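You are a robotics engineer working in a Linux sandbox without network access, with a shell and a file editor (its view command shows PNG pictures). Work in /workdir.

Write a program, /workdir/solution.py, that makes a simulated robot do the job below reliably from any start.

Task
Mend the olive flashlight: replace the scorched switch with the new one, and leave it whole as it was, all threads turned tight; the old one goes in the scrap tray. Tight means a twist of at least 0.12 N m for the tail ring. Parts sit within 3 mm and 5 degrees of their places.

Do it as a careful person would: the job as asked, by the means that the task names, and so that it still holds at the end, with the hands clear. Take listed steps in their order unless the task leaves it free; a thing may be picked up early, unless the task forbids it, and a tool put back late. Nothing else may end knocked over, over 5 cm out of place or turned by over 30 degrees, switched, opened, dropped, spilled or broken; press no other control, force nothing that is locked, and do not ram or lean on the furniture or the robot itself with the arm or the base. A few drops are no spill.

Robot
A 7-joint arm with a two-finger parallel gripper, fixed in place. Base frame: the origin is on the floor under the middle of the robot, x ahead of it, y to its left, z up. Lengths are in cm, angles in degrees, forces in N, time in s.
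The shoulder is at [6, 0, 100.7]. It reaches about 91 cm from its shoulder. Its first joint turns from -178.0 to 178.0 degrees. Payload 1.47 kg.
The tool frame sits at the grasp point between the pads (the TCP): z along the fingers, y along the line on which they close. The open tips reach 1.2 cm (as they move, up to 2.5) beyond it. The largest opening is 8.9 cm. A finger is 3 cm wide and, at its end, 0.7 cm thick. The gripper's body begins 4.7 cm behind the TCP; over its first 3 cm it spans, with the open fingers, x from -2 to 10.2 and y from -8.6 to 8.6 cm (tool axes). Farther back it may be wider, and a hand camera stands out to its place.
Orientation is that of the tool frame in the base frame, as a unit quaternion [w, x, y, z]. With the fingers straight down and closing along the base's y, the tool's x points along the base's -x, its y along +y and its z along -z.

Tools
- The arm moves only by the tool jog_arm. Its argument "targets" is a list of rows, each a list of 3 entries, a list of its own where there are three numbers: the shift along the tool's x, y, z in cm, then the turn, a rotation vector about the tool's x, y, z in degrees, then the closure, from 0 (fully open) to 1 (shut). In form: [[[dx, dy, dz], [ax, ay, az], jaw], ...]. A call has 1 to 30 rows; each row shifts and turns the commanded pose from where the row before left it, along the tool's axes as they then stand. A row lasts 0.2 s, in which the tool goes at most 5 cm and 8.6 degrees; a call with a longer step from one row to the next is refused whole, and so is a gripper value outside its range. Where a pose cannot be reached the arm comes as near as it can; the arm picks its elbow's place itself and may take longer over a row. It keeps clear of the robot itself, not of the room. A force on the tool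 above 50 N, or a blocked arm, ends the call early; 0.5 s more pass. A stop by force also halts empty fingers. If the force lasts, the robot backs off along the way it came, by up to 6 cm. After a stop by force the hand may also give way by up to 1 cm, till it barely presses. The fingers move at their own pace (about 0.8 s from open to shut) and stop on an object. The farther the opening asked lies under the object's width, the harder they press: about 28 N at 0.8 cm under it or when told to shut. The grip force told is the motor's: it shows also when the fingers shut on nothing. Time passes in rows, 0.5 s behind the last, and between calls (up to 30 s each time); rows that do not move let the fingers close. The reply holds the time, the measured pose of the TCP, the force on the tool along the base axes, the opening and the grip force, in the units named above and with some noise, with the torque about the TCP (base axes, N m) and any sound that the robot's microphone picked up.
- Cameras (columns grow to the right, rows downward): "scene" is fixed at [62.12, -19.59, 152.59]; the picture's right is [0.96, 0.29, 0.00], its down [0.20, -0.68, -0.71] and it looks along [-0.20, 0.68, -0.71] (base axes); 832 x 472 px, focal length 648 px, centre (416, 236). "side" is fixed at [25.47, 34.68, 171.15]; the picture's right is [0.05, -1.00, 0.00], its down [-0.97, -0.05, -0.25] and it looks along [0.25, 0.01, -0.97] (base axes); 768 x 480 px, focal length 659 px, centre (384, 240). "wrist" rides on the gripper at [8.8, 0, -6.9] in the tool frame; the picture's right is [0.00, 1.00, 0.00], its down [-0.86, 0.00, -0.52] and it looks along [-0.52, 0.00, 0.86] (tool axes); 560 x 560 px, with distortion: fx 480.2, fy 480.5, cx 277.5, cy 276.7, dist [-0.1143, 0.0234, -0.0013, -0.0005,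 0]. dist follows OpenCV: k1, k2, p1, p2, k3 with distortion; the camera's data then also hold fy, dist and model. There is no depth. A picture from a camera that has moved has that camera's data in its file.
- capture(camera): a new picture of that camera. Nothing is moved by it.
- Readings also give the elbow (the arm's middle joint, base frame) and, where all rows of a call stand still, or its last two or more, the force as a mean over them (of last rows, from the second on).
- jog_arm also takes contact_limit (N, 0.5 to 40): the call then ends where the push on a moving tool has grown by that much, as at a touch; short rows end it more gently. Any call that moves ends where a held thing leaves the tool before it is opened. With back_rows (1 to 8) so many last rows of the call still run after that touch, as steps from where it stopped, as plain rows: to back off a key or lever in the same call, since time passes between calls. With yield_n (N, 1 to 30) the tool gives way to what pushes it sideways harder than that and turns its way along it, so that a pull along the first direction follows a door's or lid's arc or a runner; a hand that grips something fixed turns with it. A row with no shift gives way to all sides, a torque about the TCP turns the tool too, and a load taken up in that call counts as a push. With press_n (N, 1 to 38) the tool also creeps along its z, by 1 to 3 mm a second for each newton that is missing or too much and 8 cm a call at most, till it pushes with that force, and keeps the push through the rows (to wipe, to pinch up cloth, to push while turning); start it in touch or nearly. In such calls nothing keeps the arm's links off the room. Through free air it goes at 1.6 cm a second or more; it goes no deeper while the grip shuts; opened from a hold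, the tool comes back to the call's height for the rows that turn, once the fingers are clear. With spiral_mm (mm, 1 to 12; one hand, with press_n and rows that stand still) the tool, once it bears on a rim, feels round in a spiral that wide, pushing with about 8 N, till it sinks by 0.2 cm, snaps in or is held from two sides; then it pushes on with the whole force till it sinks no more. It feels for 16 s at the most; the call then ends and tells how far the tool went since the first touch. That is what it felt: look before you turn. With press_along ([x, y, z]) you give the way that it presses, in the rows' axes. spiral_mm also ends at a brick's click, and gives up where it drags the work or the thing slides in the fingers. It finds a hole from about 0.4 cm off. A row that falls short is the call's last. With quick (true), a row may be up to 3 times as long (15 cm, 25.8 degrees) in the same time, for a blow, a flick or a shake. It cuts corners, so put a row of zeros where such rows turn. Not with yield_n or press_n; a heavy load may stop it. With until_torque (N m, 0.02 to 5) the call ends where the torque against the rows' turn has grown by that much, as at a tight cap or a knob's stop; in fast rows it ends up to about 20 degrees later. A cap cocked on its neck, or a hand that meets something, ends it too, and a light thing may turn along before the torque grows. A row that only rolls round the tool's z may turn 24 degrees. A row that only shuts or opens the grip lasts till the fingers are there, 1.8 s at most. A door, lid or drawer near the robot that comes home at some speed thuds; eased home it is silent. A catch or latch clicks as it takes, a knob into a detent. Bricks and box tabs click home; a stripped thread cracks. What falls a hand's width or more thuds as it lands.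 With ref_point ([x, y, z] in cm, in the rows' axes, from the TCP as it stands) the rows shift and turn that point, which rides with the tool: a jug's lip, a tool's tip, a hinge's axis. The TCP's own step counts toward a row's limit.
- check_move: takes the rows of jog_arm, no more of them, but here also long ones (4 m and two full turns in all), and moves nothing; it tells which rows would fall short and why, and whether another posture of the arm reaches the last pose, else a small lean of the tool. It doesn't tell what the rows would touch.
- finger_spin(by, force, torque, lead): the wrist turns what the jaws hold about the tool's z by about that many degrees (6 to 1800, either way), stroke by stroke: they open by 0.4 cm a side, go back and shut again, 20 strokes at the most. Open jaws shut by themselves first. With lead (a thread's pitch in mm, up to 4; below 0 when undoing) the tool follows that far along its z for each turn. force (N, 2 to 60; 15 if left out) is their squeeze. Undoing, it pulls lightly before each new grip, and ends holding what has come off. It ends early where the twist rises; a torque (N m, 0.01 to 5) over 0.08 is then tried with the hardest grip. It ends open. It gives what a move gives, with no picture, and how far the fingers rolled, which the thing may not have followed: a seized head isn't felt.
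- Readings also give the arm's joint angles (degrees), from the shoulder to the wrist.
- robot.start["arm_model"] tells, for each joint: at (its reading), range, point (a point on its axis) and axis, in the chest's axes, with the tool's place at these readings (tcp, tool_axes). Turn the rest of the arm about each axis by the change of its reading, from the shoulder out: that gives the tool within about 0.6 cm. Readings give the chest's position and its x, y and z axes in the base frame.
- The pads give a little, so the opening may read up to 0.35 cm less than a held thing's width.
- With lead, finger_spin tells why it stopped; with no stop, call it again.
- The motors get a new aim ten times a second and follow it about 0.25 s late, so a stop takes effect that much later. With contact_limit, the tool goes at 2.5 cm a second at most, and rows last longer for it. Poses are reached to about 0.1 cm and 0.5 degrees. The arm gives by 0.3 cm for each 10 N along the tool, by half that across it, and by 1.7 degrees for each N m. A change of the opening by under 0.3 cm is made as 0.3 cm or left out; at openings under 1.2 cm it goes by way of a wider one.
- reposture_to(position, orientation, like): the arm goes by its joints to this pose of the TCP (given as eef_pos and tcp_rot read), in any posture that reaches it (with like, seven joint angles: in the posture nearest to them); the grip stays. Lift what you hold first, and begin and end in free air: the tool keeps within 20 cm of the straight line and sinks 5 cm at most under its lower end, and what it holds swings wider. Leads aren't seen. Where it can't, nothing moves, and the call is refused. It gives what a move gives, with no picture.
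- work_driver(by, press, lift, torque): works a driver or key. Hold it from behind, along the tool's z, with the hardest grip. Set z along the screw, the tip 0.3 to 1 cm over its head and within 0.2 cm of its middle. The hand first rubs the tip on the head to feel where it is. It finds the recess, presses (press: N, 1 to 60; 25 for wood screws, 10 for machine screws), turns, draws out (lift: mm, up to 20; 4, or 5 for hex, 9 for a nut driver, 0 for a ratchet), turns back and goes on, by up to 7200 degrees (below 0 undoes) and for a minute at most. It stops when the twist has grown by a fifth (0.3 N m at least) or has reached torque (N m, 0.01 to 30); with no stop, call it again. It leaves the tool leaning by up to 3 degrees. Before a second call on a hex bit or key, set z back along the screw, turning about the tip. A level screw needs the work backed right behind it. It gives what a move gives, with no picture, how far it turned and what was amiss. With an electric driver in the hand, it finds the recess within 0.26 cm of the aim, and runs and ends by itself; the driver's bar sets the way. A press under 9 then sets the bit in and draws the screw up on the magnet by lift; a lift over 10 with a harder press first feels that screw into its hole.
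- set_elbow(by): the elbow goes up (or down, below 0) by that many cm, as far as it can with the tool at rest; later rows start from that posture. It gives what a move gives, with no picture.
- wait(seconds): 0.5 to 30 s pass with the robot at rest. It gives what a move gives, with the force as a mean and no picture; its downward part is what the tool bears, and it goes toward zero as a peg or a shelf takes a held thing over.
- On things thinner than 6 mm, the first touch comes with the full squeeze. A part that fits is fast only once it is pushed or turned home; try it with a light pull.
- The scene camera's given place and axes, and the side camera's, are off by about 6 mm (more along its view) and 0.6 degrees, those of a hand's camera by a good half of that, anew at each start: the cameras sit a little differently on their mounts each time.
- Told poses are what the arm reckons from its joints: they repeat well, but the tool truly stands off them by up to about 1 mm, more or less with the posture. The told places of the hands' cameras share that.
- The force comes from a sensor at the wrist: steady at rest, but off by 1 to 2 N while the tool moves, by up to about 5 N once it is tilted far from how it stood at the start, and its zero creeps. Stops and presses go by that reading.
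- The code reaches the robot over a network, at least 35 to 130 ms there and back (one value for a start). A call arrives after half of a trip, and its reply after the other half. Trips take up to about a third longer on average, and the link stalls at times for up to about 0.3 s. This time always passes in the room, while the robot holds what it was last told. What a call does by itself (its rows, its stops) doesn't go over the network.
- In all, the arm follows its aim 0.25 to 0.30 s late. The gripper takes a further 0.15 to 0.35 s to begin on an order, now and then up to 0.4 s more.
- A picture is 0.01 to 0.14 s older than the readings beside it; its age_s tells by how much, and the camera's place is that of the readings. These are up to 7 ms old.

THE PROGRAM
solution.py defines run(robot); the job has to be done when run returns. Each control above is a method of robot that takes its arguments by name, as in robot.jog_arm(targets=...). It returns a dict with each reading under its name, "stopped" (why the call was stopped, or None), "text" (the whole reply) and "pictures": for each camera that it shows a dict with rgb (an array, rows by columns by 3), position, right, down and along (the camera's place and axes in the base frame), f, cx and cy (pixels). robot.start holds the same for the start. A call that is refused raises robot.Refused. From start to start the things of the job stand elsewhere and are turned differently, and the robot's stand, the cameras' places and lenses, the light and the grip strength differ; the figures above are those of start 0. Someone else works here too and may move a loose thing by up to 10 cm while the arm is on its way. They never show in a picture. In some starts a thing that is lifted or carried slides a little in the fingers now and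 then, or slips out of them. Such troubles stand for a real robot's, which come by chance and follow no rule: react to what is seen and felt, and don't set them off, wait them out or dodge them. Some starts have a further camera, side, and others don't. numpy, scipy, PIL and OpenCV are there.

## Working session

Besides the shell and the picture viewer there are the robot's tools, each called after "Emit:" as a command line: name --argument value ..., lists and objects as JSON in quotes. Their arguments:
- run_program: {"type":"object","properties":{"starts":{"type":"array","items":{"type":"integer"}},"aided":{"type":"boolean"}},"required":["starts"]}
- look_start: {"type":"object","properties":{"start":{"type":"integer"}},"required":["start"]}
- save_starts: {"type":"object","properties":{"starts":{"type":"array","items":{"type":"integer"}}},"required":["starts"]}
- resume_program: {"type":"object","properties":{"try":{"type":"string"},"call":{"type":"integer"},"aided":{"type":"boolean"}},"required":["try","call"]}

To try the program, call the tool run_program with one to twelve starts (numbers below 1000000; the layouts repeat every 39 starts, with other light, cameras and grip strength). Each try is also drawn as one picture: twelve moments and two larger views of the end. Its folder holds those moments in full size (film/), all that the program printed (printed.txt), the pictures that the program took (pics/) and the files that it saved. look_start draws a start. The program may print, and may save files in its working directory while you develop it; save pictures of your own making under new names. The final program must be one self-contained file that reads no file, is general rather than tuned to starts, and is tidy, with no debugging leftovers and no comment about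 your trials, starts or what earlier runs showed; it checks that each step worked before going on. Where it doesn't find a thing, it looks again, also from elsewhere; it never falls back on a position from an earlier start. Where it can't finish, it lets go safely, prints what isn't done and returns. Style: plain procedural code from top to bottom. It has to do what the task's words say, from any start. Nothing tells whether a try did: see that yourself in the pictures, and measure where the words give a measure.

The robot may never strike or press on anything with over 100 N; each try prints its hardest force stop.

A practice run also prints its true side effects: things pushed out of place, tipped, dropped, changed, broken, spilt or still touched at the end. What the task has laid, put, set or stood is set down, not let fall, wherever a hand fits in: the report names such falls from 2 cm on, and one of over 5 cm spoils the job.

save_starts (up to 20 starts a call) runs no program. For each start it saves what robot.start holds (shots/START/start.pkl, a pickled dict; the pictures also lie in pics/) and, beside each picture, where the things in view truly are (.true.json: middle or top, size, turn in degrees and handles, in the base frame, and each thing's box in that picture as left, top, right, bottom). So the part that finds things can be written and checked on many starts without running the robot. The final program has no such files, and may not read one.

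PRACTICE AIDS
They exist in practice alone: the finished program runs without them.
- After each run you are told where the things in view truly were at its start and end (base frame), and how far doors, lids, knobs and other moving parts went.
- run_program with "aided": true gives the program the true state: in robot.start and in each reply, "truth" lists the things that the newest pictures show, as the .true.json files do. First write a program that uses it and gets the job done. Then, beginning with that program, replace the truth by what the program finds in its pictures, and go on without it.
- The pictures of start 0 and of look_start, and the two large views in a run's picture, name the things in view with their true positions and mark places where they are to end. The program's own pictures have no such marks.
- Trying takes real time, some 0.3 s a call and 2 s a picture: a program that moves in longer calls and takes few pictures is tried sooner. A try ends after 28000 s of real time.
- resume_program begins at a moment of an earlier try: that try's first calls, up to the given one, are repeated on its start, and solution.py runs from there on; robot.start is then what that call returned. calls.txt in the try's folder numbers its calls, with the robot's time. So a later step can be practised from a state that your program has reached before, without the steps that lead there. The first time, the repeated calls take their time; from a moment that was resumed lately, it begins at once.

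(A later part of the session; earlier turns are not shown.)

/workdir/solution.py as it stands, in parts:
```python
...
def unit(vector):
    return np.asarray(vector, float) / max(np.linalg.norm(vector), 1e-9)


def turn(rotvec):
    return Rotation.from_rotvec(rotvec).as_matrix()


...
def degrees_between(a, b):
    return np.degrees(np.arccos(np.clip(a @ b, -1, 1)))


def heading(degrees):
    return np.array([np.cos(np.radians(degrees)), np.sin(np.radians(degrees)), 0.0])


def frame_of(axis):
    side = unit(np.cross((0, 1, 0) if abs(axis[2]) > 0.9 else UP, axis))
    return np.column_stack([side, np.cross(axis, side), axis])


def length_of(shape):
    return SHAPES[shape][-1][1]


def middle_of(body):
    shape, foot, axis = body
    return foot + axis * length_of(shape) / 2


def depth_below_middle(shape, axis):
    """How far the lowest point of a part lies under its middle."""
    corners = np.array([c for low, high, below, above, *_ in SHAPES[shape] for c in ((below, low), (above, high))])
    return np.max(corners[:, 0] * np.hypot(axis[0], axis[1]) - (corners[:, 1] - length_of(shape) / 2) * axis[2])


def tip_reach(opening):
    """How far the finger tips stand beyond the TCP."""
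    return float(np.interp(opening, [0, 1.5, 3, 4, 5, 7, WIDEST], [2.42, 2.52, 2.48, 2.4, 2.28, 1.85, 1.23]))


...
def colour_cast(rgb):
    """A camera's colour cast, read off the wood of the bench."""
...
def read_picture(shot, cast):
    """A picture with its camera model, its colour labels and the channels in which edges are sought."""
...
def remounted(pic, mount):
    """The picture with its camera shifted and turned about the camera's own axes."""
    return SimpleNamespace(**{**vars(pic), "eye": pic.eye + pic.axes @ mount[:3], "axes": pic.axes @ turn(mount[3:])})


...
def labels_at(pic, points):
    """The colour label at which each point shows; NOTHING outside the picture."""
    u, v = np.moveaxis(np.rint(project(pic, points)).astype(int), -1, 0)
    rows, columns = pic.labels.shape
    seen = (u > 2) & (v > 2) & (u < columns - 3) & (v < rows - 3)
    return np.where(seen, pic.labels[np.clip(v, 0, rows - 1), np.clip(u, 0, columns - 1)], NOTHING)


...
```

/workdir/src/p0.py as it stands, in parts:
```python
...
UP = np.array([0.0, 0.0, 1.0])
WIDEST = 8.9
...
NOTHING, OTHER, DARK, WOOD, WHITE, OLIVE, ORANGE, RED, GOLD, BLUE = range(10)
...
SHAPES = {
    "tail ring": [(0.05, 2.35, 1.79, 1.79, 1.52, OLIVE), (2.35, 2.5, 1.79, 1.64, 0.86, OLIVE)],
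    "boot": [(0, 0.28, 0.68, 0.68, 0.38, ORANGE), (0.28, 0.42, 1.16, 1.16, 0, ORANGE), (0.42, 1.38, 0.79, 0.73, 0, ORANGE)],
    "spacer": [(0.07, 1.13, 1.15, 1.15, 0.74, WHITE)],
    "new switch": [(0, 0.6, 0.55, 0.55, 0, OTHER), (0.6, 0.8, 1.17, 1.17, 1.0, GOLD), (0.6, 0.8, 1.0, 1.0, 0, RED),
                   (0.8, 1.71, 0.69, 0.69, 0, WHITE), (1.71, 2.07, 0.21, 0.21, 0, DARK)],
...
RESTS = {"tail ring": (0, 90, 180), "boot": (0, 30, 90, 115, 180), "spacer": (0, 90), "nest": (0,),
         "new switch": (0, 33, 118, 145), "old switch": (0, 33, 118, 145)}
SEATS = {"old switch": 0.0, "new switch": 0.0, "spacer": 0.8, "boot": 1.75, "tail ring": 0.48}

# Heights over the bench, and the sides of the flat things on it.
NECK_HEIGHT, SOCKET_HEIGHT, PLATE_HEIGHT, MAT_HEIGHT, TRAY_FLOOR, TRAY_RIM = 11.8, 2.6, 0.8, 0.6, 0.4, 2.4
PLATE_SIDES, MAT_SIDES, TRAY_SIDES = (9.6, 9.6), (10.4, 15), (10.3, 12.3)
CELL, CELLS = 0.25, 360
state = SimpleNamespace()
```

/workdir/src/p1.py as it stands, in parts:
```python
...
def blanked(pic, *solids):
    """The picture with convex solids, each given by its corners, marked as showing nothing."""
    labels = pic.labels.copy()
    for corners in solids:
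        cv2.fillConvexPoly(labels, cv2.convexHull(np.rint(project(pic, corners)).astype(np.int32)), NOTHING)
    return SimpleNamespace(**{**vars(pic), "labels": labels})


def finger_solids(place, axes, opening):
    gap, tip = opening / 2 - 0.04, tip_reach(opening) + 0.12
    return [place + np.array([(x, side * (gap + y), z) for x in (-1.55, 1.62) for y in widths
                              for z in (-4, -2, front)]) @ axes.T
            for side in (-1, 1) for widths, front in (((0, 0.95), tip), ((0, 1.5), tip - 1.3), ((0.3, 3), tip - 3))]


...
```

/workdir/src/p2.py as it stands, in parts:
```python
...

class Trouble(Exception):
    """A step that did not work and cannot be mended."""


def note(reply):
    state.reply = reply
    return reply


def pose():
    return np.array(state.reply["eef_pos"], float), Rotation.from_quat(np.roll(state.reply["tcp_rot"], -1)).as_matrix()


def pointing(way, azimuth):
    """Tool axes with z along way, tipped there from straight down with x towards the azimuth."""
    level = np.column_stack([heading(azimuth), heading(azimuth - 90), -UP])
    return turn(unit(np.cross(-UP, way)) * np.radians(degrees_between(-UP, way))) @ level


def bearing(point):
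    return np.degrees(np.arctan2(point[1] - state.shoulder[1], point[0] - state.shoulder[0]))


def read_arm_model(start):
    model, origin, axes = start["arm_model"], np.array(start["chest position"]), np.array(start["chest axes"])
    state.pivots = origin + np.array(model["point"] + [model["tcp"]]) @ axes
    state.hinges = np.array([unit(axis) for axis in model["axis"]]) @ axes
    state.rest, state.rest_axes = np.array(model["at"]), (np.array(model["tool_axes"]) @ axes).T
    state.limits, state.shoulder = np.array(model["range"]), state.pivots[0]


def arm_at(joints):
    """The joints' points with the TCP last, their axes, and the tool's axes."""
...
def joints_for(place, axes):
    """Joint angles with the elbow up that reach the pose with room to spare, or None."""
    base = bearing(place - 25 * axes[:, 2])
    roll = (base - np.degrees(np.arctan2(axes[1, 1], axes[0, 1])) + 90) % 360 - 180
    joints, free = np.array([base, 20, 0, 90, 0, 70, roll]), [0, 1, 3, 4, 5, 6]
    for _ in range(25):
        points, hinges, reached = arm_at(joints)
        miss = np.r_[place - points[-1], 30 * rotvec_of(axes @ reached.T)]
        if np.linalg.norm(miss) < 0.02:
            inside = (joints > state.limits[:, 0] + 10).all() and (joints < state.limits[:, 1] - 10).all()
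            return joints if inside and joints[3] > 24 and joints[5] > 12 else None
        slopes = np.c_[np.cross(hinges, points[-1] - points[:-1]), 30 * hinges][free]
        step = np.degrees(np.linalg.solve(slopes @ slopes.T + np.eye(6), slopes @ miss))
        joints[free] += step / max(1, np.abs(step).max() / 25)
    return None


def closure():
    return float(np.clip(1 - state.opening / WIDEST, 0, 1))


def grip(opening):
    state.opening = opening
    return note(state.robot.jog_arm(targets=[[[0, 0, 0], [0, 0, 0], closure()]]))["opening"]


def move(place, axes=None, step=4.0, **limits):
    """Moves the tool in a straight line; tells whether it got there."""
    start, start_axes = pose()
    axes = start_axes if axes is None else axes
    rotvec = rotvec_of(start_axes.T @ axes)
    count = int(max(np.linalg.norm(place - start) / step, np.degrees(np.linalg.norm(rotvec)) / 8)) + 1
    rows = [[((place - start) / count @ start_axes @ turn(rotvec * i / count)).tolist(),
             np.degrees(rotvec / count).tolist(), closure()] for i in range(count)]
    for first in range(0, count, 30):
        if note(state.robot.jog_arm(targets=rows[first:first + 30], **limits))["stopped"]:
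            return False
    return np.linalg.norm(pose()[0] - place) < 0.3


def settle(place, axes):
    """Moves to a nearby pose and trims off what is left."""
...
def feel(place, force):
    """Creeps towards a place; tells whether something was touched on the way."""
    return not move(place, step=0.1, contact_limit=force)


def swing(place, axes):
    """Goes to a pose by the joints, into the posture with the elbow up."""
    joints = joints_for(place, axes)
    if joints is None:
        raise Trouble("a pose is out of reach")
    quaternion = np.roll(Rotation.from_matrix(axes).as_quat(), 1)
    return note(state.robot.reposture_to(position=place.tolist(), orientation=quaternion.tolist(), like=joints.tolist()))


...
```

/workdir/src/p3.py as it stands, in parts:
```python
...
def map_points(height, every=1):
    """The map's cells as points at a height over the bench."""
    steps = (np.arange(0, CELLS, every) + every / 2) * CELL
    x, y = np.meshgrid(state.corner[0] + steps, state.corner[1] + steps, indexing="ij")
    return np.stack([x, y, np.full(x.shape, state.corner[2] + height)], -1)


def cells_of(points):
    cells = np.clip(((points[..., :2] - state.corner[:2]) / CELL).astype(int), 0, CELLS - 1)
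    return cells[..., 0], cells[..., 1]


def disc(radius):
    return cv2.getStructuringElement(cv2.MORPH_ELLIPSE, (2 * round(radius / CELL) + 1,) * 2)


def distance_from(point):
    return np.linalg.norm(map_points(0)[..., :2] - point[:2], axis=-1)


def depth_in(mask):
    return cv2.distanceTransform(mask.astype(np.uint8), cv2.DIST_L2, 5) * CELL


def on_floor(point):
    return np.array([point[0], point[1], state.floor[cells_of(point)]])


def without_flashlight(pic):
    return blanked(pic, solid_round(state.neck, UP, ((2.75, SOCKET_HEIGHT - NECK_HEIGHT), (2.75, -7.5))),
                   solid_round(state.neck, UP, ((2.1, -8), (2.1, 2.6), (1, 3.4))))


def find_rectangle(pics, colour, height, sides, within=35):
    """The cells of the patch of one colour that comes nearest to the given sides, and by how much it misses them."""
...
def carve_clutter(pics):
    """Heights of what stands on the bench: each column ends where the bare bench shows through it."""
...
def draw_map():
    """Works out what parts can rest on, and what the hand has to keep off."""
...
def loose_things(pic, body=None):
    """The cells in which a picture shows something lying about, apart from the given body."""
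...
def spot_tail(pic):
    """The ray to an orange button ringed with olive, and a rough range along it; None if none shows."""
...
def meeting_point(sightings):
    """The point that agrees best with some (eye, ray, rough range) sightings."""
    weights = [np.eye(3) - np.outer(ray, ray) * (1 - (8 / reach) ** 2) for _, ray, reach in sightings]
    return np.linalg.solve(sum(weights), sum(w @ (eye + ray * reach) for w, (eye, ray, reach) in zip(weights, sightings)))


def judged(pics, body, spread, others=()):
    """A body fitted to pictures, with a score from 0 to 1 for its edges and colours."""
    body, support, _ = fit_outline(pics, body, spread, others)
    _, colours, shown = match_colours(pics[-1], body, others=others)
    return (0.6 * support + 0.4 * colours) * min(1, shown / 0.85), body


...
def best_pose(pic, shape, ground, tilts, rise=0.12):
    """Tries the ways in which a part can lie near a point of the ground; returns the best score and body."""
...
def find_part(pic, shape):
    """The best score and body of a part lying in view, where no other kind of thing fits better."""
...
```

```bash
cd /workdir; python3 - <<'E'
s=open('src/p2.py').read()
s=s.replace('''class Trouble(Exception):
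    """A step that did not work and cannot be mended."""


def note(reply):
    state.reply = reply
    return reply
''','''class Trouble(Exception):
    """The job cannot be carried on."""


class Mishap(Exception):
    """A step went wrong in a way that a fresh look and another try can mend."""


def note(reply):
    """Keeps the newest readings, and notices when the held part is gone."""
    state.reply = reply
    if state.held and (reply["opening"] < state.opening + 0.12 or "left the tool" in (reply["stopped"] or "")):
        shape = state.held[0]
        state.held, state.last_seen[shape] = None, pose()[0]
        raise Mishap(f"the {shape} slipped from the fingers")
    return reply
''')
s=s.replace('''def read_arm_model(start):''','''def roll_for(place, axes):
    """About where the last joint stands at a pose."""
    return (bearing(place - 25 * axes[:, 2]) - np.degrees(np.arctan2(axes[1, 1], axes[0, 1])) + 90) % 360 - 180


def read_arm_model(start):''')
s=s.replace('''    base = bearing(place - 25 * axes[:, 2])
    roll = (base - np.degrees(np.arctan2(axes[1, 1], axes[0, 1])) + 90) % 360 - 180
    joints, free = np.array([base, 20, 0, 90, 0, 70, roll]), [0, 1, 3, 4, 5, 6]
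''','''    joints = np.array([bearing(place - 25 * axes[:, 2]), 20, 0, 90, 0, 70, roll_for(place, axes)])
    free = [0, 1, 3, 4, 5, 6]
''')
s=s.replace("step=4.0, **limits","step=2.5, **limits")
a=s.index('def swing(')
s=s[:a]+'''def roll(degrees, rise=0.0):
    """Turns the tool about its own axis, clockwise as seen from above, while it rises evenly."""
    count = int(np.ceil(abs(degrees) / 20))
    rows = [[[0, 0, -rise / count], [0, 0, degrees / count], closure()]] * count
    return not note(state.robot.jog_arm(targets=rows))["stopped"]


def load():
    """The upward force on the resting tool."""
    return note(state.robot.wait(seconds=0.5))["mean force"][2]


def aloft(place):
    return np.array([place[0], place[1], max(place[2], state.neck[2] + 8.5)])


def rise():
    place = pose()[0]
    if aloft(place)[2] - place[2] > 0.5 and not move(aloft(place)):
        move(aloft(pose()[0] - 6 * heading(bearing(place))))


def travel(place, axes):
    """Goes up over the flashlight's height, across by the joints with the elbow up, and down to a pose."""
    rise()
    joints = joints_for(aloft(place), axes)
    if joints is None:
        raise Mishap("a pose is out of reach")
    if np.abs(joints - state.reply["joint angles"]).max() > 1:
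        quaternion = np.roll(Rotation.from_matrix(axes).as_quat(), 1)
        try:
            note(state.robot.reposture_to(position=aloft(place).tolist(), orientation=quaternion.tolist(),
                                          like=joints.tolist()))
        except state.robot.Refused:
            move(aloft(place), axes)
    if np.linalg.norm(pose()[0] - aloft(place)) > 1 or aloft(place)[2] > place[2] and not move(place, axes):
        raise Mishap("the arm did not get where it was sent")


'''
open('src/p2.py','w').write(s)
s=open('src/p0.py').read()
s=s.replace('''SEATS = {"old switch": 0.0, "new switch": 0.0, "spacer": 0.8, "boot": 1.75, "tail ring": 0.48}
''','''SEATS = {"neck": 0.0, "tail": 0.0, "old switch": 0.0, "new switch": 0.0, "spacer": 0.8, "boot": 1.78, "tail ring": 0.5}

# How far over a part's foot the finger tips end, the opening that they come with, and the one that they close to.
GRIPS = {"tail ring": (0.35, 5.0, 2.8), "boot": (0.7, 3.0, 1.0), "spacer": (0.35, 3.6, 1.6),
         "old switch": (1.15, 2.8, 0.7), "new switch": (1.15, 2.8, 0.7)}
PITCH, TORQUE = 0.15, 0.25
''')
open('src/p0.py','w').write(s)
E
cat > src/p4.py <<'E'
# ---------------------------------------------------------------- choosing poses

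def hand_points(opening):
    """Points that fill the hand, in the tool's axes."""
    gap, (x, _, z) = opening / 2, state.wrist_eye
    boxes = [((-1.5, gap, 1.1), (1.5, gap + 0.75, 2.5)), ((-1.5, gap, -1), (1.5, gap + 1.5, 1.1)),
             ((-1.7, gap, -4), (1.7, gap + 3.2, -1)), ((-2, 0, -9), (2, gap + 4.4, -4)),
             ((-4, 0, -22), (4.4, 5.2, -4.5)), ((-5.8, 0, -12.3), (-4, 2.2, -7.7)), ((4, 0, z - 2.8), (x + 2.5, 2.3, z + 2.2))]
    half = np.concatenate([np.stack(np.meshgrid(*(np.linspace(a, b, int((b - a) / 1.4) + 2) for a, b in zip(*box))),
                                    -1).reshape(-1, 3) for box in boxes])
    return np.concatenate([half, half * (1, -1, 1)])


def widened(heights, margin):
    return cv2.dilate(heights.astype(np.float32), disc(margin))


def cheapest(options, opening, loose=False, back=0.0):
    """The best of some (cost, place, axes, ...) options that the arm reaches, also from back cm behind.

    Nearness to things, a far roll of the wrist and the roll of a failed try all add to the cost.
    """
    heights = np.maximum(state.heights, np.where(loose, state.floor + 2.2, 0))
    maps = [widened(heights, margin) for margin in (0.25, 0.75, 1.5, 3)]
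    hand, ranked = hand_points(opening), []
    for cost, place, axes, *rest in options:
        points = place + np.concatenate([hand, hand - (0, 0, back)]) @ axes.T
        cells, wrist = cells_of(points), roll_for(place, axes)
        depths = np.array([(layer[cells] - points[:, 2]).max() for layer in maps])
        cost += np.clip(depths, 0, 1.5) @ (12, 2, 1, 0.5) + abs(wrist - state.reply["joint angles"][6]) / 250
        cost += 3 * sum(abs(axes[:, 1] @ side) > 0.8 for side in state.blocked)
        if depths[0] < 2.5:
            ranked.append((cost, place, axes, *rest))
    for _, place, axes, *rest in sorted(ranked, key=lambda option: option[0]):
        behind = place - back * axes[:, 2]
        postures = [joints_for(point, axes) for point in (place, aloft(place), aloft(behind))]
        if all(joints is not None for joints in postures):
            links = arm_at(postures[0])[0]
            links = np.concatenate([np.linspace(links[i], links[i + 1], 12) for i in (3, 5)])
            if (links[:, 2] - 7 > maps[-1][cells_of(links)]).all():
                return place, axes, *rest
    raise Mishap("the hand finds no room or reach")


def lowest_finger_corner(tips, axes, opening):
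    return tips[2] - 1.5 * abs(axes[2, 0]) - (opening / 2 + 0.75) * abs(axes[2, 1])


def grasp_pose(body, side, skew):
    """The pose that closes on a part along side, turned about it by skew degrees off the part's axis.

    Returns its place and axes, and how far the hand has to hold back to keep off the ground.
    """
    shape, foot, axis = body
    side = unit(side - axis * (side @ axis))
    way = turn(side * np.radians(skew)) @ -axis
    axes = np.column_stack([np.cross(side, way), side, way])
    tips = foot + axis * GRIPS[shape][0]
    if skew:
        low, high, *_ = max(SHAPES[shape], key=lambda piece: piece[2])
        tips = foot + axis * (low + high) / 2 + axes @ (0.8 * axes[2, 0], 0, 0.6)
    ground = middle_of(body)[2] - depth_below_middle(shape, axis)
    short = max(0, ground + 0.15 - lowest_finger_corner(tips, axes, opening_for(shape, skew))) / max(-way[2], 0.1)
    return tips - way * (short + tip_reach(GRIPS[shape][2] + 0.7)), axes, short


def opening_for(shape, skew):
    return max(GRIPS[shape][1], 3.8) if skew else GRIPS[shape][1]


def grasp_options(body):
    """Grasps along a part's axis, and skewed ones after which it can be stood up elsewhere."""
    tilt, options = degrees_between(body[2], UP), []
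    level = unit(np.cross(UP, body[2])) if 2 < tilt < 178 else frame_of(body[2])[:, 0]
    for angle in range(0, 360, 15):
        side = turn(body[2] * np.radians(angle)) @ level
        for skew in range(-180, 180, 10) if abs(side[2]) < 0.15 else (0,):
            place, axes, short = grasp_pose(body, side, skew)
            lean = degrees_between(axes[:, 2], -UP)
            if lean < 58 and axes[2, 0] > -0.62 and short < (0.8 if skew else 0.3):
                still_tilted = max(skew - 55, -skew - 30, 0)
                options.append((8 * bool(skew) + 0.08 * still_tilted + 0.03 * lean + 2 * short, place, axes, skew))
    return options


def set_down_options(spot, upright):
    """Poses that put the held part on a spot, as nearly upright as they can if that is asked for."""
    shape, _, axis = state.held
    ideal, options = np.degrees(np.arctan2(axis[0], -axis[2])) * upright, []
    for lean in {*range(-35, 61, 5), float(np.clip(ideal, -35, 60))}:
        for azimuth in range(0, 360, 15):
            axes = pointing(-UP, azimuth) @ turn((0, np.radians(lean), 0))
            place = spot + UP * depth_below_middle(shape, axes @ axis) - axes @ middle_of(state.held)
            place[2] += max(0, spot[2] - lowest_finger_corner(place + 2.5 * axes[:, 2], axes, 0))
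            options.append((0.08 * abs(lean - ideal), place, axes))
    return options


def free_spot(pic):
    """The roomiest spot on the mat, or else on the bench between mat, fixture and tray."""
    radius = max(piece[2] for piece in SHAPES[state.held[0]])
    things = state.mat | state.plate | state.tray
    bench = cv2.fillConvexPoly(np.zeros(things.shape, np.uint8), cv2.convexHull(cv2.findNonZero(things.astype(np.uint8))), 1)
    seen = labels_at(without_flashlight(pic), map_points(MAT_HEIGHT)) != NOTHING
    room = np.minimum(depth_in(~loose_things(pic, held_body())), depth_in(seen) + 1.5)
    merit = (np.minimum(room, 4.2) + 0.08 * np.minimum(distance_from(state.neck), 15) + 1.2 * state.mat
             - 0.5 * np.maximum(distance_from(state.shoulder) - 67, 0))
    level = np.maximum(depth_in(state.mat), depth_in((bench > 0) & ~things & (state.clutter == 0))) > radius + 0.9
    if not (level & (room > radius + 0.5)).any():
        raise Trouble("there is no free spot to set a part down")
    return on_floor(map_points(0)[np.unravel_index(np.where(level, merit, -np.inf).argmax(), merit.shape)])


# ---------------------------------------------------------------- looking

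def picture(camera="wrist"):
    shot = state.robot.capture(camera=camera)["pictures"][camera]
    pic = read_picture(shot, state.casts[camera])
    if camera == "wrist":
        pic = blanked(remounted(pic, state.mount), *finger_solids(*pose(), state.reply["opening"]))
    return pic


def look_at(point, height=0.0, roll_by=0):
    """A wrist picture of a point from above, with a free line of sight and the wrist rolled by about roll_by."""
    options, screens = [], widened(state.heights, 1.5)
    for pull in range(0, 36, 4):
        inward = np.sign(45 - np.hypot(*(point - state.shoulder)[:2])) * heading(bearing(point))
        place = aloft((*(point + pull * inward)[:2], height))
        for azimuth in range(0, 360, 20):
            axes = pointing(unit(point - place), azimuth)
            sight = np.linspace(point, place + axes @ state.wrist_eye, 30)[4:]
            change = abs(roll_for(place, axes) - state.reply["joint angles"][6])
            cost = pull / 4 + abs(change - roll_by) / 40 + 4 * (screens[cells_of(sight)] > sight[:, 2]).any()
            options.append((cost, place, axes))
    travel(*cheapest(options, state.opening))
    return picture()


def look_at_stack(wrist=None):
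    """A wrist picture from straight over the flashlight, with the last joint at about the given angle."""
    wrist = np.clip(state.reply["joint angles"][6], -150, 150) if wrist is None else wrist
    travel(aloft(state.neck), pointing(-UP, bearing(state.neck) - wrist))
    return picture()


def lay_out_map(neck):
    state.neck, state.corner = neck, neck - (CELL * CELLS / 2, CELL * CELLS / 2, NECK_HEIGHT)
    state.mat = state.tray = state.plate = np.zeros((CELLS, CELLS), bool)
    state.clutter = np.zeros((CELLS, CELLS))
    draw_map()


def find_flashlight(pics):
    """Finds the tail in the given pictures, or else by looking around, and then from two sides with the wrist."""
    height = pose()[0][2]
    sightings = [s for s in map(spot_tail, pics) if s]
    for azimuth in (0, 40, -40, 80, -80):
        if not sightings:
            state.neck = np.array([*(state.shoulder + 48 * heading(azimuth))[:2], height - 8.5])
            travel(aloft(state.neck), pointing(-UP, azimuth + 150))
            sightings = [s for s in map(spot_tail, map(picture, state.casts)) if s]
    near = []
    for _ in range(5):
        if sightings and len(near) < 2:
            lay_out_map(meeting_point(sightings + near) - 2.9 * UP)
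            near += [s for s in [spot_tail(look_at(state.neck, height - 4, 120 if near else 0))] if s]
    if len(near) < 2:
        raise Trouble("the olive flashlight was not found")
    lay_out_map(meeting_point(near) - 2.9 * UP)


def touch_ring():
    """The height of the ring's top, felt with a finger tip on either side of the button."""
    grip(2.3)
    over = state.neck + UP * (2.5 + tip_reach(2.3))
    settle(over + 2.4 * UP, pointing(-UP, bearing(state.neck) - state.reply["joint angles"][6]))
    touched = feel(over - 2.4 * UP, 3)
    height = pose()[0][2] - tip_reach(2.3)
    rise()
    if not touched:
        raise Mishap("the ring's top was not felt")
    return height


def measure_flashlight():
    """Fixes the flashlight's place and the wrist camera's mounting from three sides and a touch."""
    side = np.sign(state.reply["joint angles"][6] + 1e-3)
    pics = [look_at_stack(wrist) for wrist in (120 * side, 0, -120 * side)]
    sightings = [s for s in map(spot_tail, pics) if s]
    if len(sightings) < 2:
        raise Mishap("the flashlight is not under the hand")
    spans, mount = (0.7, 0.6, 0.5, 0.4, 0.3, 0.2, 0.12, 0.07, 0.05), (0.35, 0.35, 0.5, 0.006, 0.006, 0.006)
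    tail, support, _ = fit_outline(pics, ("tail", meeting_point(sightings) - 2.9 * UP, UP),
                                   (0.5, 0.5, 0.7, 1e-3, 1e-3, *mount), spans=spans)
    if support < 0.4:
        raise Mishap("the tail's outline does not fit")
    state.neck = tail[1]
    state.neck[2] = touch_ring() - 2.5
    tail, support, change = fit_outline(pics, ("tail", state.neck, UP), (0.3, 0.3, 1e-3, 1e-3, 1e-3, *mount), spans=spans)
    if support < 0.4:
        raise Mishap("the tail's outline does not fit")
    state.mount = state.mount + change
    lay_out_map(tail[1])
    return [remounted(pic, change) for pic in pics]


def survey(pics):
    """Maps fixture, mat, tray and clutter from high over the flashlight."""
    grip(WIDEST)
    state.views = list(pics)
    for wrist in np.sign(state.reply["joint angles"][6] + 1e-3) * np.array([135, 45, -45, -135]):
        place = state.neck + 19 * UP - heading(bearing(state.neck)) * max(0, distance_from(state.shoulder)[cells_of(state.neck)] - 60)
        travel(place, pointing(-UP, bearing(place) - wrist))
        state.views.append(picture())
    state.plate, _ = find_rectangle(state.views, WHITE, PLATE_HEIGHT, PLATE_SIDES, within=7)
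    state.mat, _ = find_rectangle(state.views, BLUE, MAT_HEIGHT, MAT_SIDES)
    state.tray, _ = find_rectangle(state.views, RED, TRAY_RIM, TRAY_SIDES)
    state.views += [picture(camera) for camera in state.casts if camera != "wrist"]
    state.clutter = carve_clutter(state.views)
    draw_map()
    if not (state.mat.any() and state.tray.any()):
        raise Mishap("the mat or the scrap tray was not found")
    score, body = max((find_part(pic, "new switch") for pic in state.views[3:7]), key=lambda entry: entry[0])
    state.last_seen["new switch"] = middle_of(body) if body else map_points(0)[state.mat].mean(0)


def find_tray():
    """Looks at the tray until all of it shows under the hand; returns the picture and the middle of its floor."""
    for attempt in range(5):
        middle = map_points(TRAY_FLOOR)[state.tray].mean(0)
        pic = look_at(middle, state.neck[2] + 12, 90 * (attempt > 1))
        cells, miss = find_rectangle([pic], RED, TRAY_RIM, TRAY_SIDES, within=45)
        if cells.any():
            state.tray = cells
            draw_map()
            if miss < 1.8:
                return pic, map_points(TRAY_FLOOR)[cells].mean(0)
    raise Mishap("the scrap tray was not found")


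def locate(shape):
    """Finds a loose part: where it was last seen, then in wider looks. Returns a picture of it and its body."""
    first = on_floor(state.last_seen[shape])
    around = sorted((on_floor(state.neck + 19 * heading(azimuth)) for azimuth in range(0, 360, 60)),
                    key=lambda point: np.linalg.norm(point - first))
    looks = [(first, 0, 0), (first, 17, 120), (first, 17, 120)] + [(point, 19, 60) for point in around]
    for point, height, roll_by in looks:
        try:
            pic = look_at(point, state.neck[2] + height, roll_by)
            if height:
                state.views.append(pic)
                state.clutter = carve_clutter(state.views)
                draw_map()
            score, body = find_part(pic, shape)
            if score > 0.42 and (height or score < 0.58 or np.linalg.norm(body[1] - point) > 5):
                pic = look_at(on_floor(middle_of(body)), 0, 60 * (score < 0.58))
                score, body = find_part(pic, shape)
        except Mishap:
            continue
        if score > 0.52:
            state.last_seen[shape] = middle_of(body)
            return pic, body
    raise Trouble(f"the {shape} was not found")


def top_of_stack(pic, shapes, expected):
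    """Which of the shapes shows on top of the flashlight; any pose is tried for the expected one. Score and body."""
    fits = [judged([pic], (shape, state.neck + UP * SEATS[shape], UP), (0.12, 0.12, 0.1, 0.05, 0.05)) for shape in shapes]
    score, body = max(fits, key=lambda entry: entry[0])
    if expected in RESTS and (body[0] != expected or score < 0.6):
        for over in (0.3, 1.0):
            ground = state.neck + UP * (SEATS[expected] + over)
            fits.append(best_pose(pic, expected, ground, {0, 15, 30, *RESTS[expected]}, 0.4))
    return max(fits, key=lambda entry: entry[0])


def is_seated(body):
    offset = body[1] - state.neck - UP * SEATS[body[0]]
    return np.hypot(*offset[:2]) < 0.28 and abs(offset[2]) < 0.22 and degrees_between(body[2], UP) < 5


E
cat > src/p5.py <<'E'
# ---------------------------------------------------------------- handling parts

def held_body():
    place, axes = pose()
    shape, foot, axis = state.held
    return shape, place + axes @ foot, axes @ axis


def hold(body):
    """Closes the fingers on a body and notes where it sits in them."""
    shape, foot, axis = body
    if not GRIPS[shape][2] + 0.15 < grip(GRIPS[shape][2]) < 2 * max(piece[2] for piece in SHAPES[shape]) + 0.35:
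        raise Mishap(f"the fingers missed the {shape}")
    place, axes = pose()
    state.held = shape, (foot - place) @ axes * (1, 0, 1), unit(axis @ axes * (1, 0, 1))


def release():
    shape, foot, axis = held_body()
    state.last_seen[shape], state.held = foot, None
    grip(max(state.reply["opening"] + 1.3, GRIPS[shape][1]))
    place, axes = pose()
    move(place - 3 * axes[:, 2], step=1.5)


def check_hold(pic):
    """Refits the held part, which may have slid down between the fingers."""
    place, axes = pose()
    own = SimpleNamespace(**{**vars(pic), "eye": (pic.eye - place) @ axes, "axes": axes.T @ pic.axes})
    shape, foot, axis = state.held
    fits = [fit_outline([own], (shape, foot + (0, 0, slide), axis), (0.08, 0.06, 0.15, 0.015, 0.015), spans=(0.15, 0.1, 0.07, 0.05))
            for slide in (0, 0.25, 0.5, 0.75)]
    state.held = max(fits, key=lambda fit: fit[1] - 0.03 * np.linalg.norm(fit[0][1] - foot))[0]


def take(pic, body):
    """Picks up a part that was seen in a picture. Tells whether it is held along its axis, ready to be put in."""
    shape = body[0]
    state.last_seen[shape] = middle_of(body)
    stacked = body[1][2] > state.neck[2] - 1
    body = steadied(pic, body, stacked)
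    _, axes, skew = cheapest(grasp_options(body), opening_for(shape, body[2][2] < 0.7), loose_things(pic, body), back=4.0)
    grip(opening_for(shape, skew))
    travel(grasp_pose(body, axes[:, 1], skew)[0] - 4.0 * axes[:, 2], axes)
    near = picture()
    score, closer = judged([near], body, (0.25, 0.25, 0.08, 0.08, 0.08))
    if score < 0.48 or np.linalg.norm(middle_of(closer) - middle_of(body)) > 0.6:
        raise Mishap(f"the {shape} is not where it was seen")
    body = steadied(near, closer, stacked)
    place, axes, _ = grasp_pose(body, axes[:, 1], skew)
    settle(place - 2.6 * axes[:, 2], axes)
    if not (move(place, axes, step=0.3, contact_limit=4) and settle(place, axes)) and np.linalg.norm(pose()[0] - place) > 0.25:
        state.blocked.append(axes[:, 1])
        raise Mishap(f"something is in the fingers' way at the {shape}")
    state.blocked.clear()
    hold(body)
    move(place + 3.2 * (-axes[:, 2] if stacked and not skew else UP), step=0.8)
    return not skew


def steadied(pic, body, stacked):
    """A body that seems to stand upright on its seat or the floor, refitted as doing exactly so."""
    shape, foot, axis = body
    if shape == "spacer" and axis[2] < 0:
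        foot, axis = foot + axis * 1.2, -axis
    ground = state.neck[2] + SEATS[shape] if stacked else on_floor(foot)[2] - SHAPES[shape][0][0] / 2
    if degrees_between(axis, UP) > 6 or abs(foot[2] - ground) > 0.25:
        return shape, foot, axis
    return fit_outline([pic], (shape, np.array([*foot[:2], ground]), UP), (0.2, 0.2, 0.02, 1e-3, 1e-3))[0]


def set_down(pic, spot, upright):
    """Lowers the held part on to a spot until it touches, and lets go."""
    loose = loose_things(pic, held_body())
    place, axes = cheapest(set_down_options(spot, upright), state.reply["opening"] + 1.3, loose, back=3.0)
    travel(place + 2.2 * UP, axes)
    if not move(place + 1.0 * UP, step=0.3, contact_limit=3) or feel(place - 0.8 * UP, 2):
        return release()
    raise Mishap("nothing was felt under the part")


def park():
    pic = look_at(map_points(MAT_HEIGHT)[state.mat].mean(0), state.neck[2] + 11)
    set_down(pic, free_spot(pic), upright=True)


def bin_held():
    set_down(*find_tray(), upright=False)


def put_in(under):
    """Lowers the held part into its seat on the part under it; lets go of all but the ring."""
    shape = state.held[0]
    seat = state.neck[2] + SEATS[shape]
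    for attempt in range(3):
        pic = look_at_stack(-60 if shape == "tail ring" else None)
        check_hold(pic)
        base, support, _ = fit_outline([pic], (under, state.neck + UP * SEATS[under], UP), (0.15, 0.15, 0.02, 0.01, 0.01), [held_body()])
        if support < 0.35:
            break
        axes = pose()[1]
        axes = turn(np.cross(axes @ state.held[2], UP)) @ axes
        aim = (base[1] + state.neck) / 2 if shape == "tail ring" else base[1]
        place = np.array([aim[0], aim[1], seat]) - axes @ state.held[1]
        clear = SEATS[under] + length_of(under) + 0.4 - SEATS[shape]
        settle(place + clear * UP, axes)
        touched = feel(place - 0.4 * UP, 2.5)
        if touched and pose()[0][2] - place[2] < 0.33:
            return None if shape == "tail ring" else release()
        move(place + (clear + 0.5) * UP, step=1)
    park()
    raise Mishap(f"the {shape} did not go into its seat")


def recover(mishap):
    """Frees the hand after a mishap and lets things come to rest."""
    print(f"{mishap}; looking again")
    try:
        if state.held:
            park()
    except Mishap:
        if state.held:
            raise Trouble(f"the {state.held[0]} could not be set down") from mishap
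    grip(max(state.reply["opening"] + 1, 3.6) if state.reply["opening"] < 5 else state.opening)
    place, axes = pose()
    if place[2] < aloft(place)[2] - 3:
        move(place - 2.5 * axes[:, 2], step=1.5)
    rise()
    note(state.robot.wait(seconds=2))


def persist(step, tries, failure):
    """Repeats a step until it tells that its aim is reached."""
    for _ in range(tries):
        try:
            if step():
                return
        except Mishap as mishap:
            recover(mishap)
    raise Trouble(failure)


# ---------------------------------------------------------------- the steps of the job

def get_bearings():
    find_flashlight([picture(camera) for camera in state.casts])
    survey(measure_flashlight())
    return True


def unscrew_ring():
    """Turns the ring off stroke by stroke, until a light pull no longer lifts the flashlight with it."""
    grip(GRIPS["tail ring"][1])
    score, tail = judged([look_at_stack(145)], ("tail", state.neck, UP), (0.2, 0.2, 0.3, 0.01, 0.01))
    if score < 0.45:
        raise Mishap("the tail does not show where it was")
    ring = ("tail ring", np.array([*state.neck[:2], max(state.neck[2], tail[1][2] - 0.1)]), UP)
    place, axes, _ = grasp_pose(ring, pose()[1][:, 1], 0)
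    if not settle(place, axes):
        raise Mishap("the fingers did not get round the ring")
    for stroke in range(8):
        empty = load()
        if grip(GRIPS["tail ring"][2]) < 3.2 or not roll(-300, PITCH * 300 / 360):
            raise Mishap("the ring did not turn")
        place[2] = pose()[0][2]
        if stroke >= 3:
            move(place + 0.7 * UP, step=0.3)
            if load() > empty - 1.5:
                hold(("tail ring", pose()[0] - UP * (GRIPS["tail ring"][0] + tip_reach(3.6)), UP))
                state.unscrewed = True
                move(place + 4 * UP, step=0.8)
                park()
                return True
            move(place, step=0.3)
        grip(GRIPS["tail ring"][1])
        roll(300)
        settle(place, axes)
    raise Trouble("the tail ring does not come off")


def take_apart():
    """Takes the uppermost part off the flashlight; tells when its neck is empty."""
    if not state.unscrewed:
        unscrew_ring()
    pic = look_at_stack()
    score, body = top_of_stack(pic, ("tail ring", "boot", "spacer", "old switch", "neck"), state.handled)
    if score < 0.42:
        look_at_stack((state.reply["joint angles"][6] + 270) % 300 - 150)
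        raise Mishap("what lies on top of the flashlight is unclear")
    if body[0] == "neck":
        state.neck[:2] = body[1][:2]
        return True
    state.handled = body[0]
    take(pic, body)
    bin_held() if body[0] == "old switch" else park()


def scrap_old_switch():
    """Tells whether the old switch lies in the tray, and else brings it there."""
    pic, _ = find_tray()
    inside = map_points(TRAY_FLOOR + 0.8)[depth_in(state.tray) > 1.2]
    score, body = find_part(pic, "old switch")
    if score < 0.52:
        if np.isin(labels_at(pic, inside), (DARK, GOLD)).sum() * CELL ** 2 > 1.5 and state.tray[cells_of(state.last_seen["old switch"])]:
            return True
        pic, body = locate("old switch")
    if depth_in(state.tray)[cells_of(middle_of(body))] > 1:
        return True
    take(pic, body)
    bin_held()


def screw_ring_on():
    """Turns the ring down until the twist is reached; tells whether it then sits as low as it did at first."""
    state.held, state.last_seen["tail ring"], stopped = None, state.neck, None
    for _ in range(5):
        stopped = note(state.robot.finger_spin(by=1800, force=20, torque=TORQUE, lead=10 * PITCH))["stopped"]
        if stopped:
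            break
    grip(5.4)
    rise()
    look_at_stack(0)
    return "torque asked" in (stopped or "") and touch_ring() < state.neck[2] + 2.5 + 0.12


def put_together():
    """Puts the next part on the flashlight; tells when the ring is on and tight."""
    order = ("neck", "new switch", "spacer", "boot", "tail ring")
    if not state.unscrewed:
        unscrew_ring()
    pic = look_at_stack()
    score, body = top_of_stack(pic, order, state.handled)
    if score < 0.42:
        look_at_stack((state.reply["joint angles"][6] + 270) % 300 - 150)
        raise Mishap("what lies on top of the flashlight is unclear")
    shape = body[0]
    if shape == "neck" or shape != "tail ring" and is_seated(body):
        shape = order[order.index(shape) + 1]
        pic, body = locate(shape)
    state.handled = shape
    if not take(pic, body):
        return park()
    put_in(order[order.index(shape) - 1])
    if shape == "tail ring":
        state.unscrewed = False
        return screw_ring_on()


def run(robot):
    start = robot.start
    state.robot, state.reply, state.opening = robot, start, WIDEST
    state.held, state.handled, state.unscrewed = None, "tail ring", False
    state.last_seen, state.blocked, state.mount = {}, [], np.zeros(6)
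    state.casts = {camera: colour_cast(shot["rgb"]) for camera, shot in start["pictures"].items()}
    state.wrist_eye = (np.array(start["pictures"]["wrist"]["position"]) - pose()[0]) @ pose()[1]
    read_arm_model(start)
    try:
        persist(get_bearings, 3, "the flashlight and its surroundings could not be made out")
        persist(take_apart, 14, "the flashlight could not be taken apart")
        persist(scrap_old_switch, 6, "the old switch is not in the scrap tray")
        persist(put_together, 24, "the flashlight is not back together")
        print("done: the new switch is in, the ring is tight, the old switch is in the tray")
    except Trouble as trouble:
        print(f"not done: {trouble}")
E
cat > dev/debug.py <<'E'


# ======== development logging
import builtins, pickle, functools, traceback
_f=open('log.txt','w'); np.set_printoptions(precision=2,suppress=True,linewidth=200); _n=[0]; _depth=[0]; _T={}; _pics=[]
def _fmt(x):
    if isinstance(x,SimpleNamespace): return f'pic{getattr(x,"n","")}'
    if isinstance(x,np.ndarray): return str(x) if x.size<=7 else (f'z{x[:,2]}y{x[:,1]}' if x.shape==(3,3) else 'arr')
    if isinstance(x,(tuple,list)): return '('+','.join(map(_fmt,x))+')' if len(x)<8 else 'list'
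    if isinstance(x,float): return f'{x:.2f}'
    return getattr(x,'__name__',None) or str(x)[:60]
def _log(*a): builtins.print(' '*_depth[0],*a,file=_f,flush=True)
def print(*a): _log('PRINT',*a); builtins.print(state.reply['time_s'],*a)
def _wrap(name,enter=False):
    f=globals()[name]
    @functools.wraps(f)
    def g(*a,**k):
        if enter: _log('>',name,*map(_fmt,a),'t',state.reply['time_s'],'call',_n[0]); _depth[0]+=1
        try: r=f(*a,**k)
        finally: _depth[0]-=enter
        if not enter: _log(name,*map(_fmt,a),'=',_fmt(r),*(('held',_fmt(state.held)) if name in('hold','check_hold') else ()),*(('at',pose()[0],state.reply['contact_force']) if name=='feel' else ()))
        return r
    globals()[name]=g
for _k in 'find_flashlight measure_flashlight survey find_tray locate take park bin_held put_in recover unscrew_ring take_apart scrap_old_switch put_together screw_ring_on release'.split(): _wrap(_k,True)
for _k in 'touch_ring find_part top_of_stack is_seated cheapest free_spot hold check_hold feel load find_rectangle steadied'.split(): _wrap(_k)
_fit=fit_outline
def fit_outline(*a,**k):
    import sys
    r=_fit(*a,**k); c=sys._getframe(1).f_code.co_name; c2=sys._getframe(2).f_code.co_name
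    if c in('measure_flashlight','put_in') or c=='judged' and c2 in('take','unscrew_ring'): _log('fit',c,_fmt(r))
    return r
_picture=picture
def picture(camera='wrist'):
    p=_picture(camera); p.n=len(_pics); shot=_last[0]['pictures'][camera]
    T={t['name']:t for t in _last[0].get('truth') or []}
    _pics.append(dict(cam=camera,shot={**shot,'rgb':cv2.imencode('.png',shot['rgb'])[1]},pose=pose(),opening=state.reply['opening'],T=T,mount=state.mount,cast=state.casts[camera],held=state.held,
        st={k:(np.packbits(v) if getattr(v,'dtype',0)==bool else v.astype('f2') if k=='clutter' else v.copy()) for k,v in vars(state).items() if k in('neck','corner','mat','tray','plate','clutter')}))
    _log(f'pic{p.n}',camera,pose()[0],'op',state.reply['opening'],*[f"|{n[-6:]} {t['centre']} {t['tilt']}" for n,t in T.items() if 'centre' in t and any(w in n for w in('switch','ring')) and 'solder' not in n and 'fan' not in n and np.hypot(*(np.array(t['centre'])-pose()[0])[:2])<6])
    return p
_last=[None]
class _Robot:
    def __init__(s,r): s.r=r; s.start=r.start; s.Refused=r.Refused
    def __getattr__(s,k):
        def f(**a):
            _n[0]+=1
            try: r=getattr(s.r,k)(**a)
            except s.r.Refused as e: _log('REFUSED',k,str(e)[:300]); raise
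            _last[0]=r
            if k!='capture':
                if r['stopped'] and 'changed by as much' not in r['stopped'] or k=='finger_spin': _log('STOP',k,r['time_s'],r['eef_pos'],r['stopped'],r.get('fingers rolled'),r['moment'])
                for l in r['text'].split('\n'):
                    if 'heard' in l: _log('SOUND',r['time_s'],l)
            return r
        return f
_run=run
def run(robot):
    try: _run(_Robot(robot))
    except Exception: _log(traceback.format_exc()); builtins.print(traceback.format_exc()[-600:])
    pickle.dump(_pics,open('pics.pkl','wb'))
E
cat > dev/mk.sh <<'E'
cd /workdir; cat src/p[0-9].py ${1:+dev/debug.py} $2 > solution.py; python3 -c "import solution" && wc -l solution.py
E
sh dev/mk.sh d; python3 - <<'E'
import pickle,numpy as np
from scipy.spatial.transform import Rotation as R
o=[]
for s in range(39):
    st=pickle.load(open(f'/workdir/shots/{s}/start.pkl','rb')); A=R.from_quat(np.roll(st['tcp_rot'],-1)).as_matrix(); w=st['pictures']['wrist']
    o.append([*((w['position']-np.array(st['eef_pos']))@A),*(w['along']@A),w['f'],*st['eef_pos'],st['chest position'][2]])
print(np.round(np.min(o,0),2),np.round(np.max(o,0),2),sep='\n')
E
```

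```text
1265 solution.py
[ 8.5800e+00 -1.0000e-01 -6.9700e+00 -5.2000e-01 -0.0000e+00  8.5000e-01
  4.8020e+02  6.7900e+00 -1.6930e+01  1.0671e+02  1.0069e+02]
[ 8.7700e+00  7.0000e-02 -6.8400e+00 -5.2000e-01  0.0000e+00  8.6000e-01
  4.8020e+02  4.6180e+01  4.9220e+01  1.1717e+02  1.0072e+02]
```

Emit:
run_program --starts '[0]' --aided true

```text
start 0: the program ran to its end; ended at 311 s after 207 calls; force stops 0; side effects: none; picture: runs/013_start0/film.png
truly, at the start (base frame, cm): new switch middle [43.6, 49.1, 77.7], turned -76.0 degrees; switch boot middle [51.3, 38.6, 90.4], turned -45.0 degrees; tail ring middle [51.3, 38.6, 89.1], turned -45.0 degrees; scrap top [62.9, 29.8, 76.5], turned -54.0 degrees; olive flashlight middle [51.3, 38.6, 82.8], turned -45.0 degrees
truly, at the end (base frame, cm): new switch middle [43.6, 49.1, 77.7], turned -76.0 degrees; switch spacer middle [39.8, 48.8, 77.3], turned 45.0 degrees; switch boot middle [43.4, 43.9, 77.4], turned -45.0 degrees; tail ring middle [49.5, 49.0, 77.9], turned 13.0 degrees; scorched switch middle [62.8, 29.9, 77.5], turned -32.0 degrees; scrap top [62.9, 29.8, 76.5], turned -54.0 degrees; olive flashlight middle [51.3, 38.6, 82.8], turned -45.0 degrees; repair board middle [46.1, 49.5, 76.8], turned -57.0 degrees; scrap tray middle [62.9, 29.8, 77.3], turned -54.0 degrees; alcohol bottle cap middle [74.9, 41.7, 89.4], turned -35.0 degrees; alcohol bottle middle [74.9, 41.7, 83.0], turned -35.0 degrees; soldering iron cord middle [59.6, 59.7, 76.7]; lab beaker middle [75.6, 52.4, 80.8], turned -45.0 degrees; solder station heat dial middle [70.0, 61.4, 79.5], turned to -120.0 degrees (shut -120.0, open 120.0); solder station power switch middle [72.9, 59.7,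 79.4], turned to -12.0 degrees (shut -12.0, open 12.0); fume fan middle [86.3, 41.0, 84.5], turned -135.0 degrees
truly, parts that move: fume fan rotor turns from 0 (shut) to 360 (open) degrees: 0 at the start, 0 to 0 on the way, 0 at the end; solder station heat dial turns from -120 (shut) to 120 (open) degrees: -120 at the start, -120 to -120 on the way, -120 at the end; solder station power switch turns from -12 (shut) to 12 (open) degrees: -12 at the start, -12 to -12 on the way, -12 at the end; top drawer unit drawer slides from 0 (shut) to 455 (open) mm: 0 at the start, 0 to 0 on the way, 0 at the end
220.8 what lies on top of the flashlight is unclear; looking again
229.7 what lies on top of the flashlight is unclear; looking again
239.1 what lies on top of the flashlight is unclear; looking again
248.1 what lies on top of the flashlight is unclear; looking again
256.9 what lies on top of the flashlight is unclear; looking again
264.8 what lies on top of the flashlight is unclear; looking again
273.3 what lies on top of the flashlight is unclear; looking again
282.2 what lies on top of the flashlight is unclear; looking again
290.6 what lies on top of the flashlight is unclear; looking again
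299.5 what lies on top of the flashlight is unclear; looking again
307.1 what lies on top of the flashlight is unclear; looking again
310.5 not done: the flashlight could not be taken apart
```

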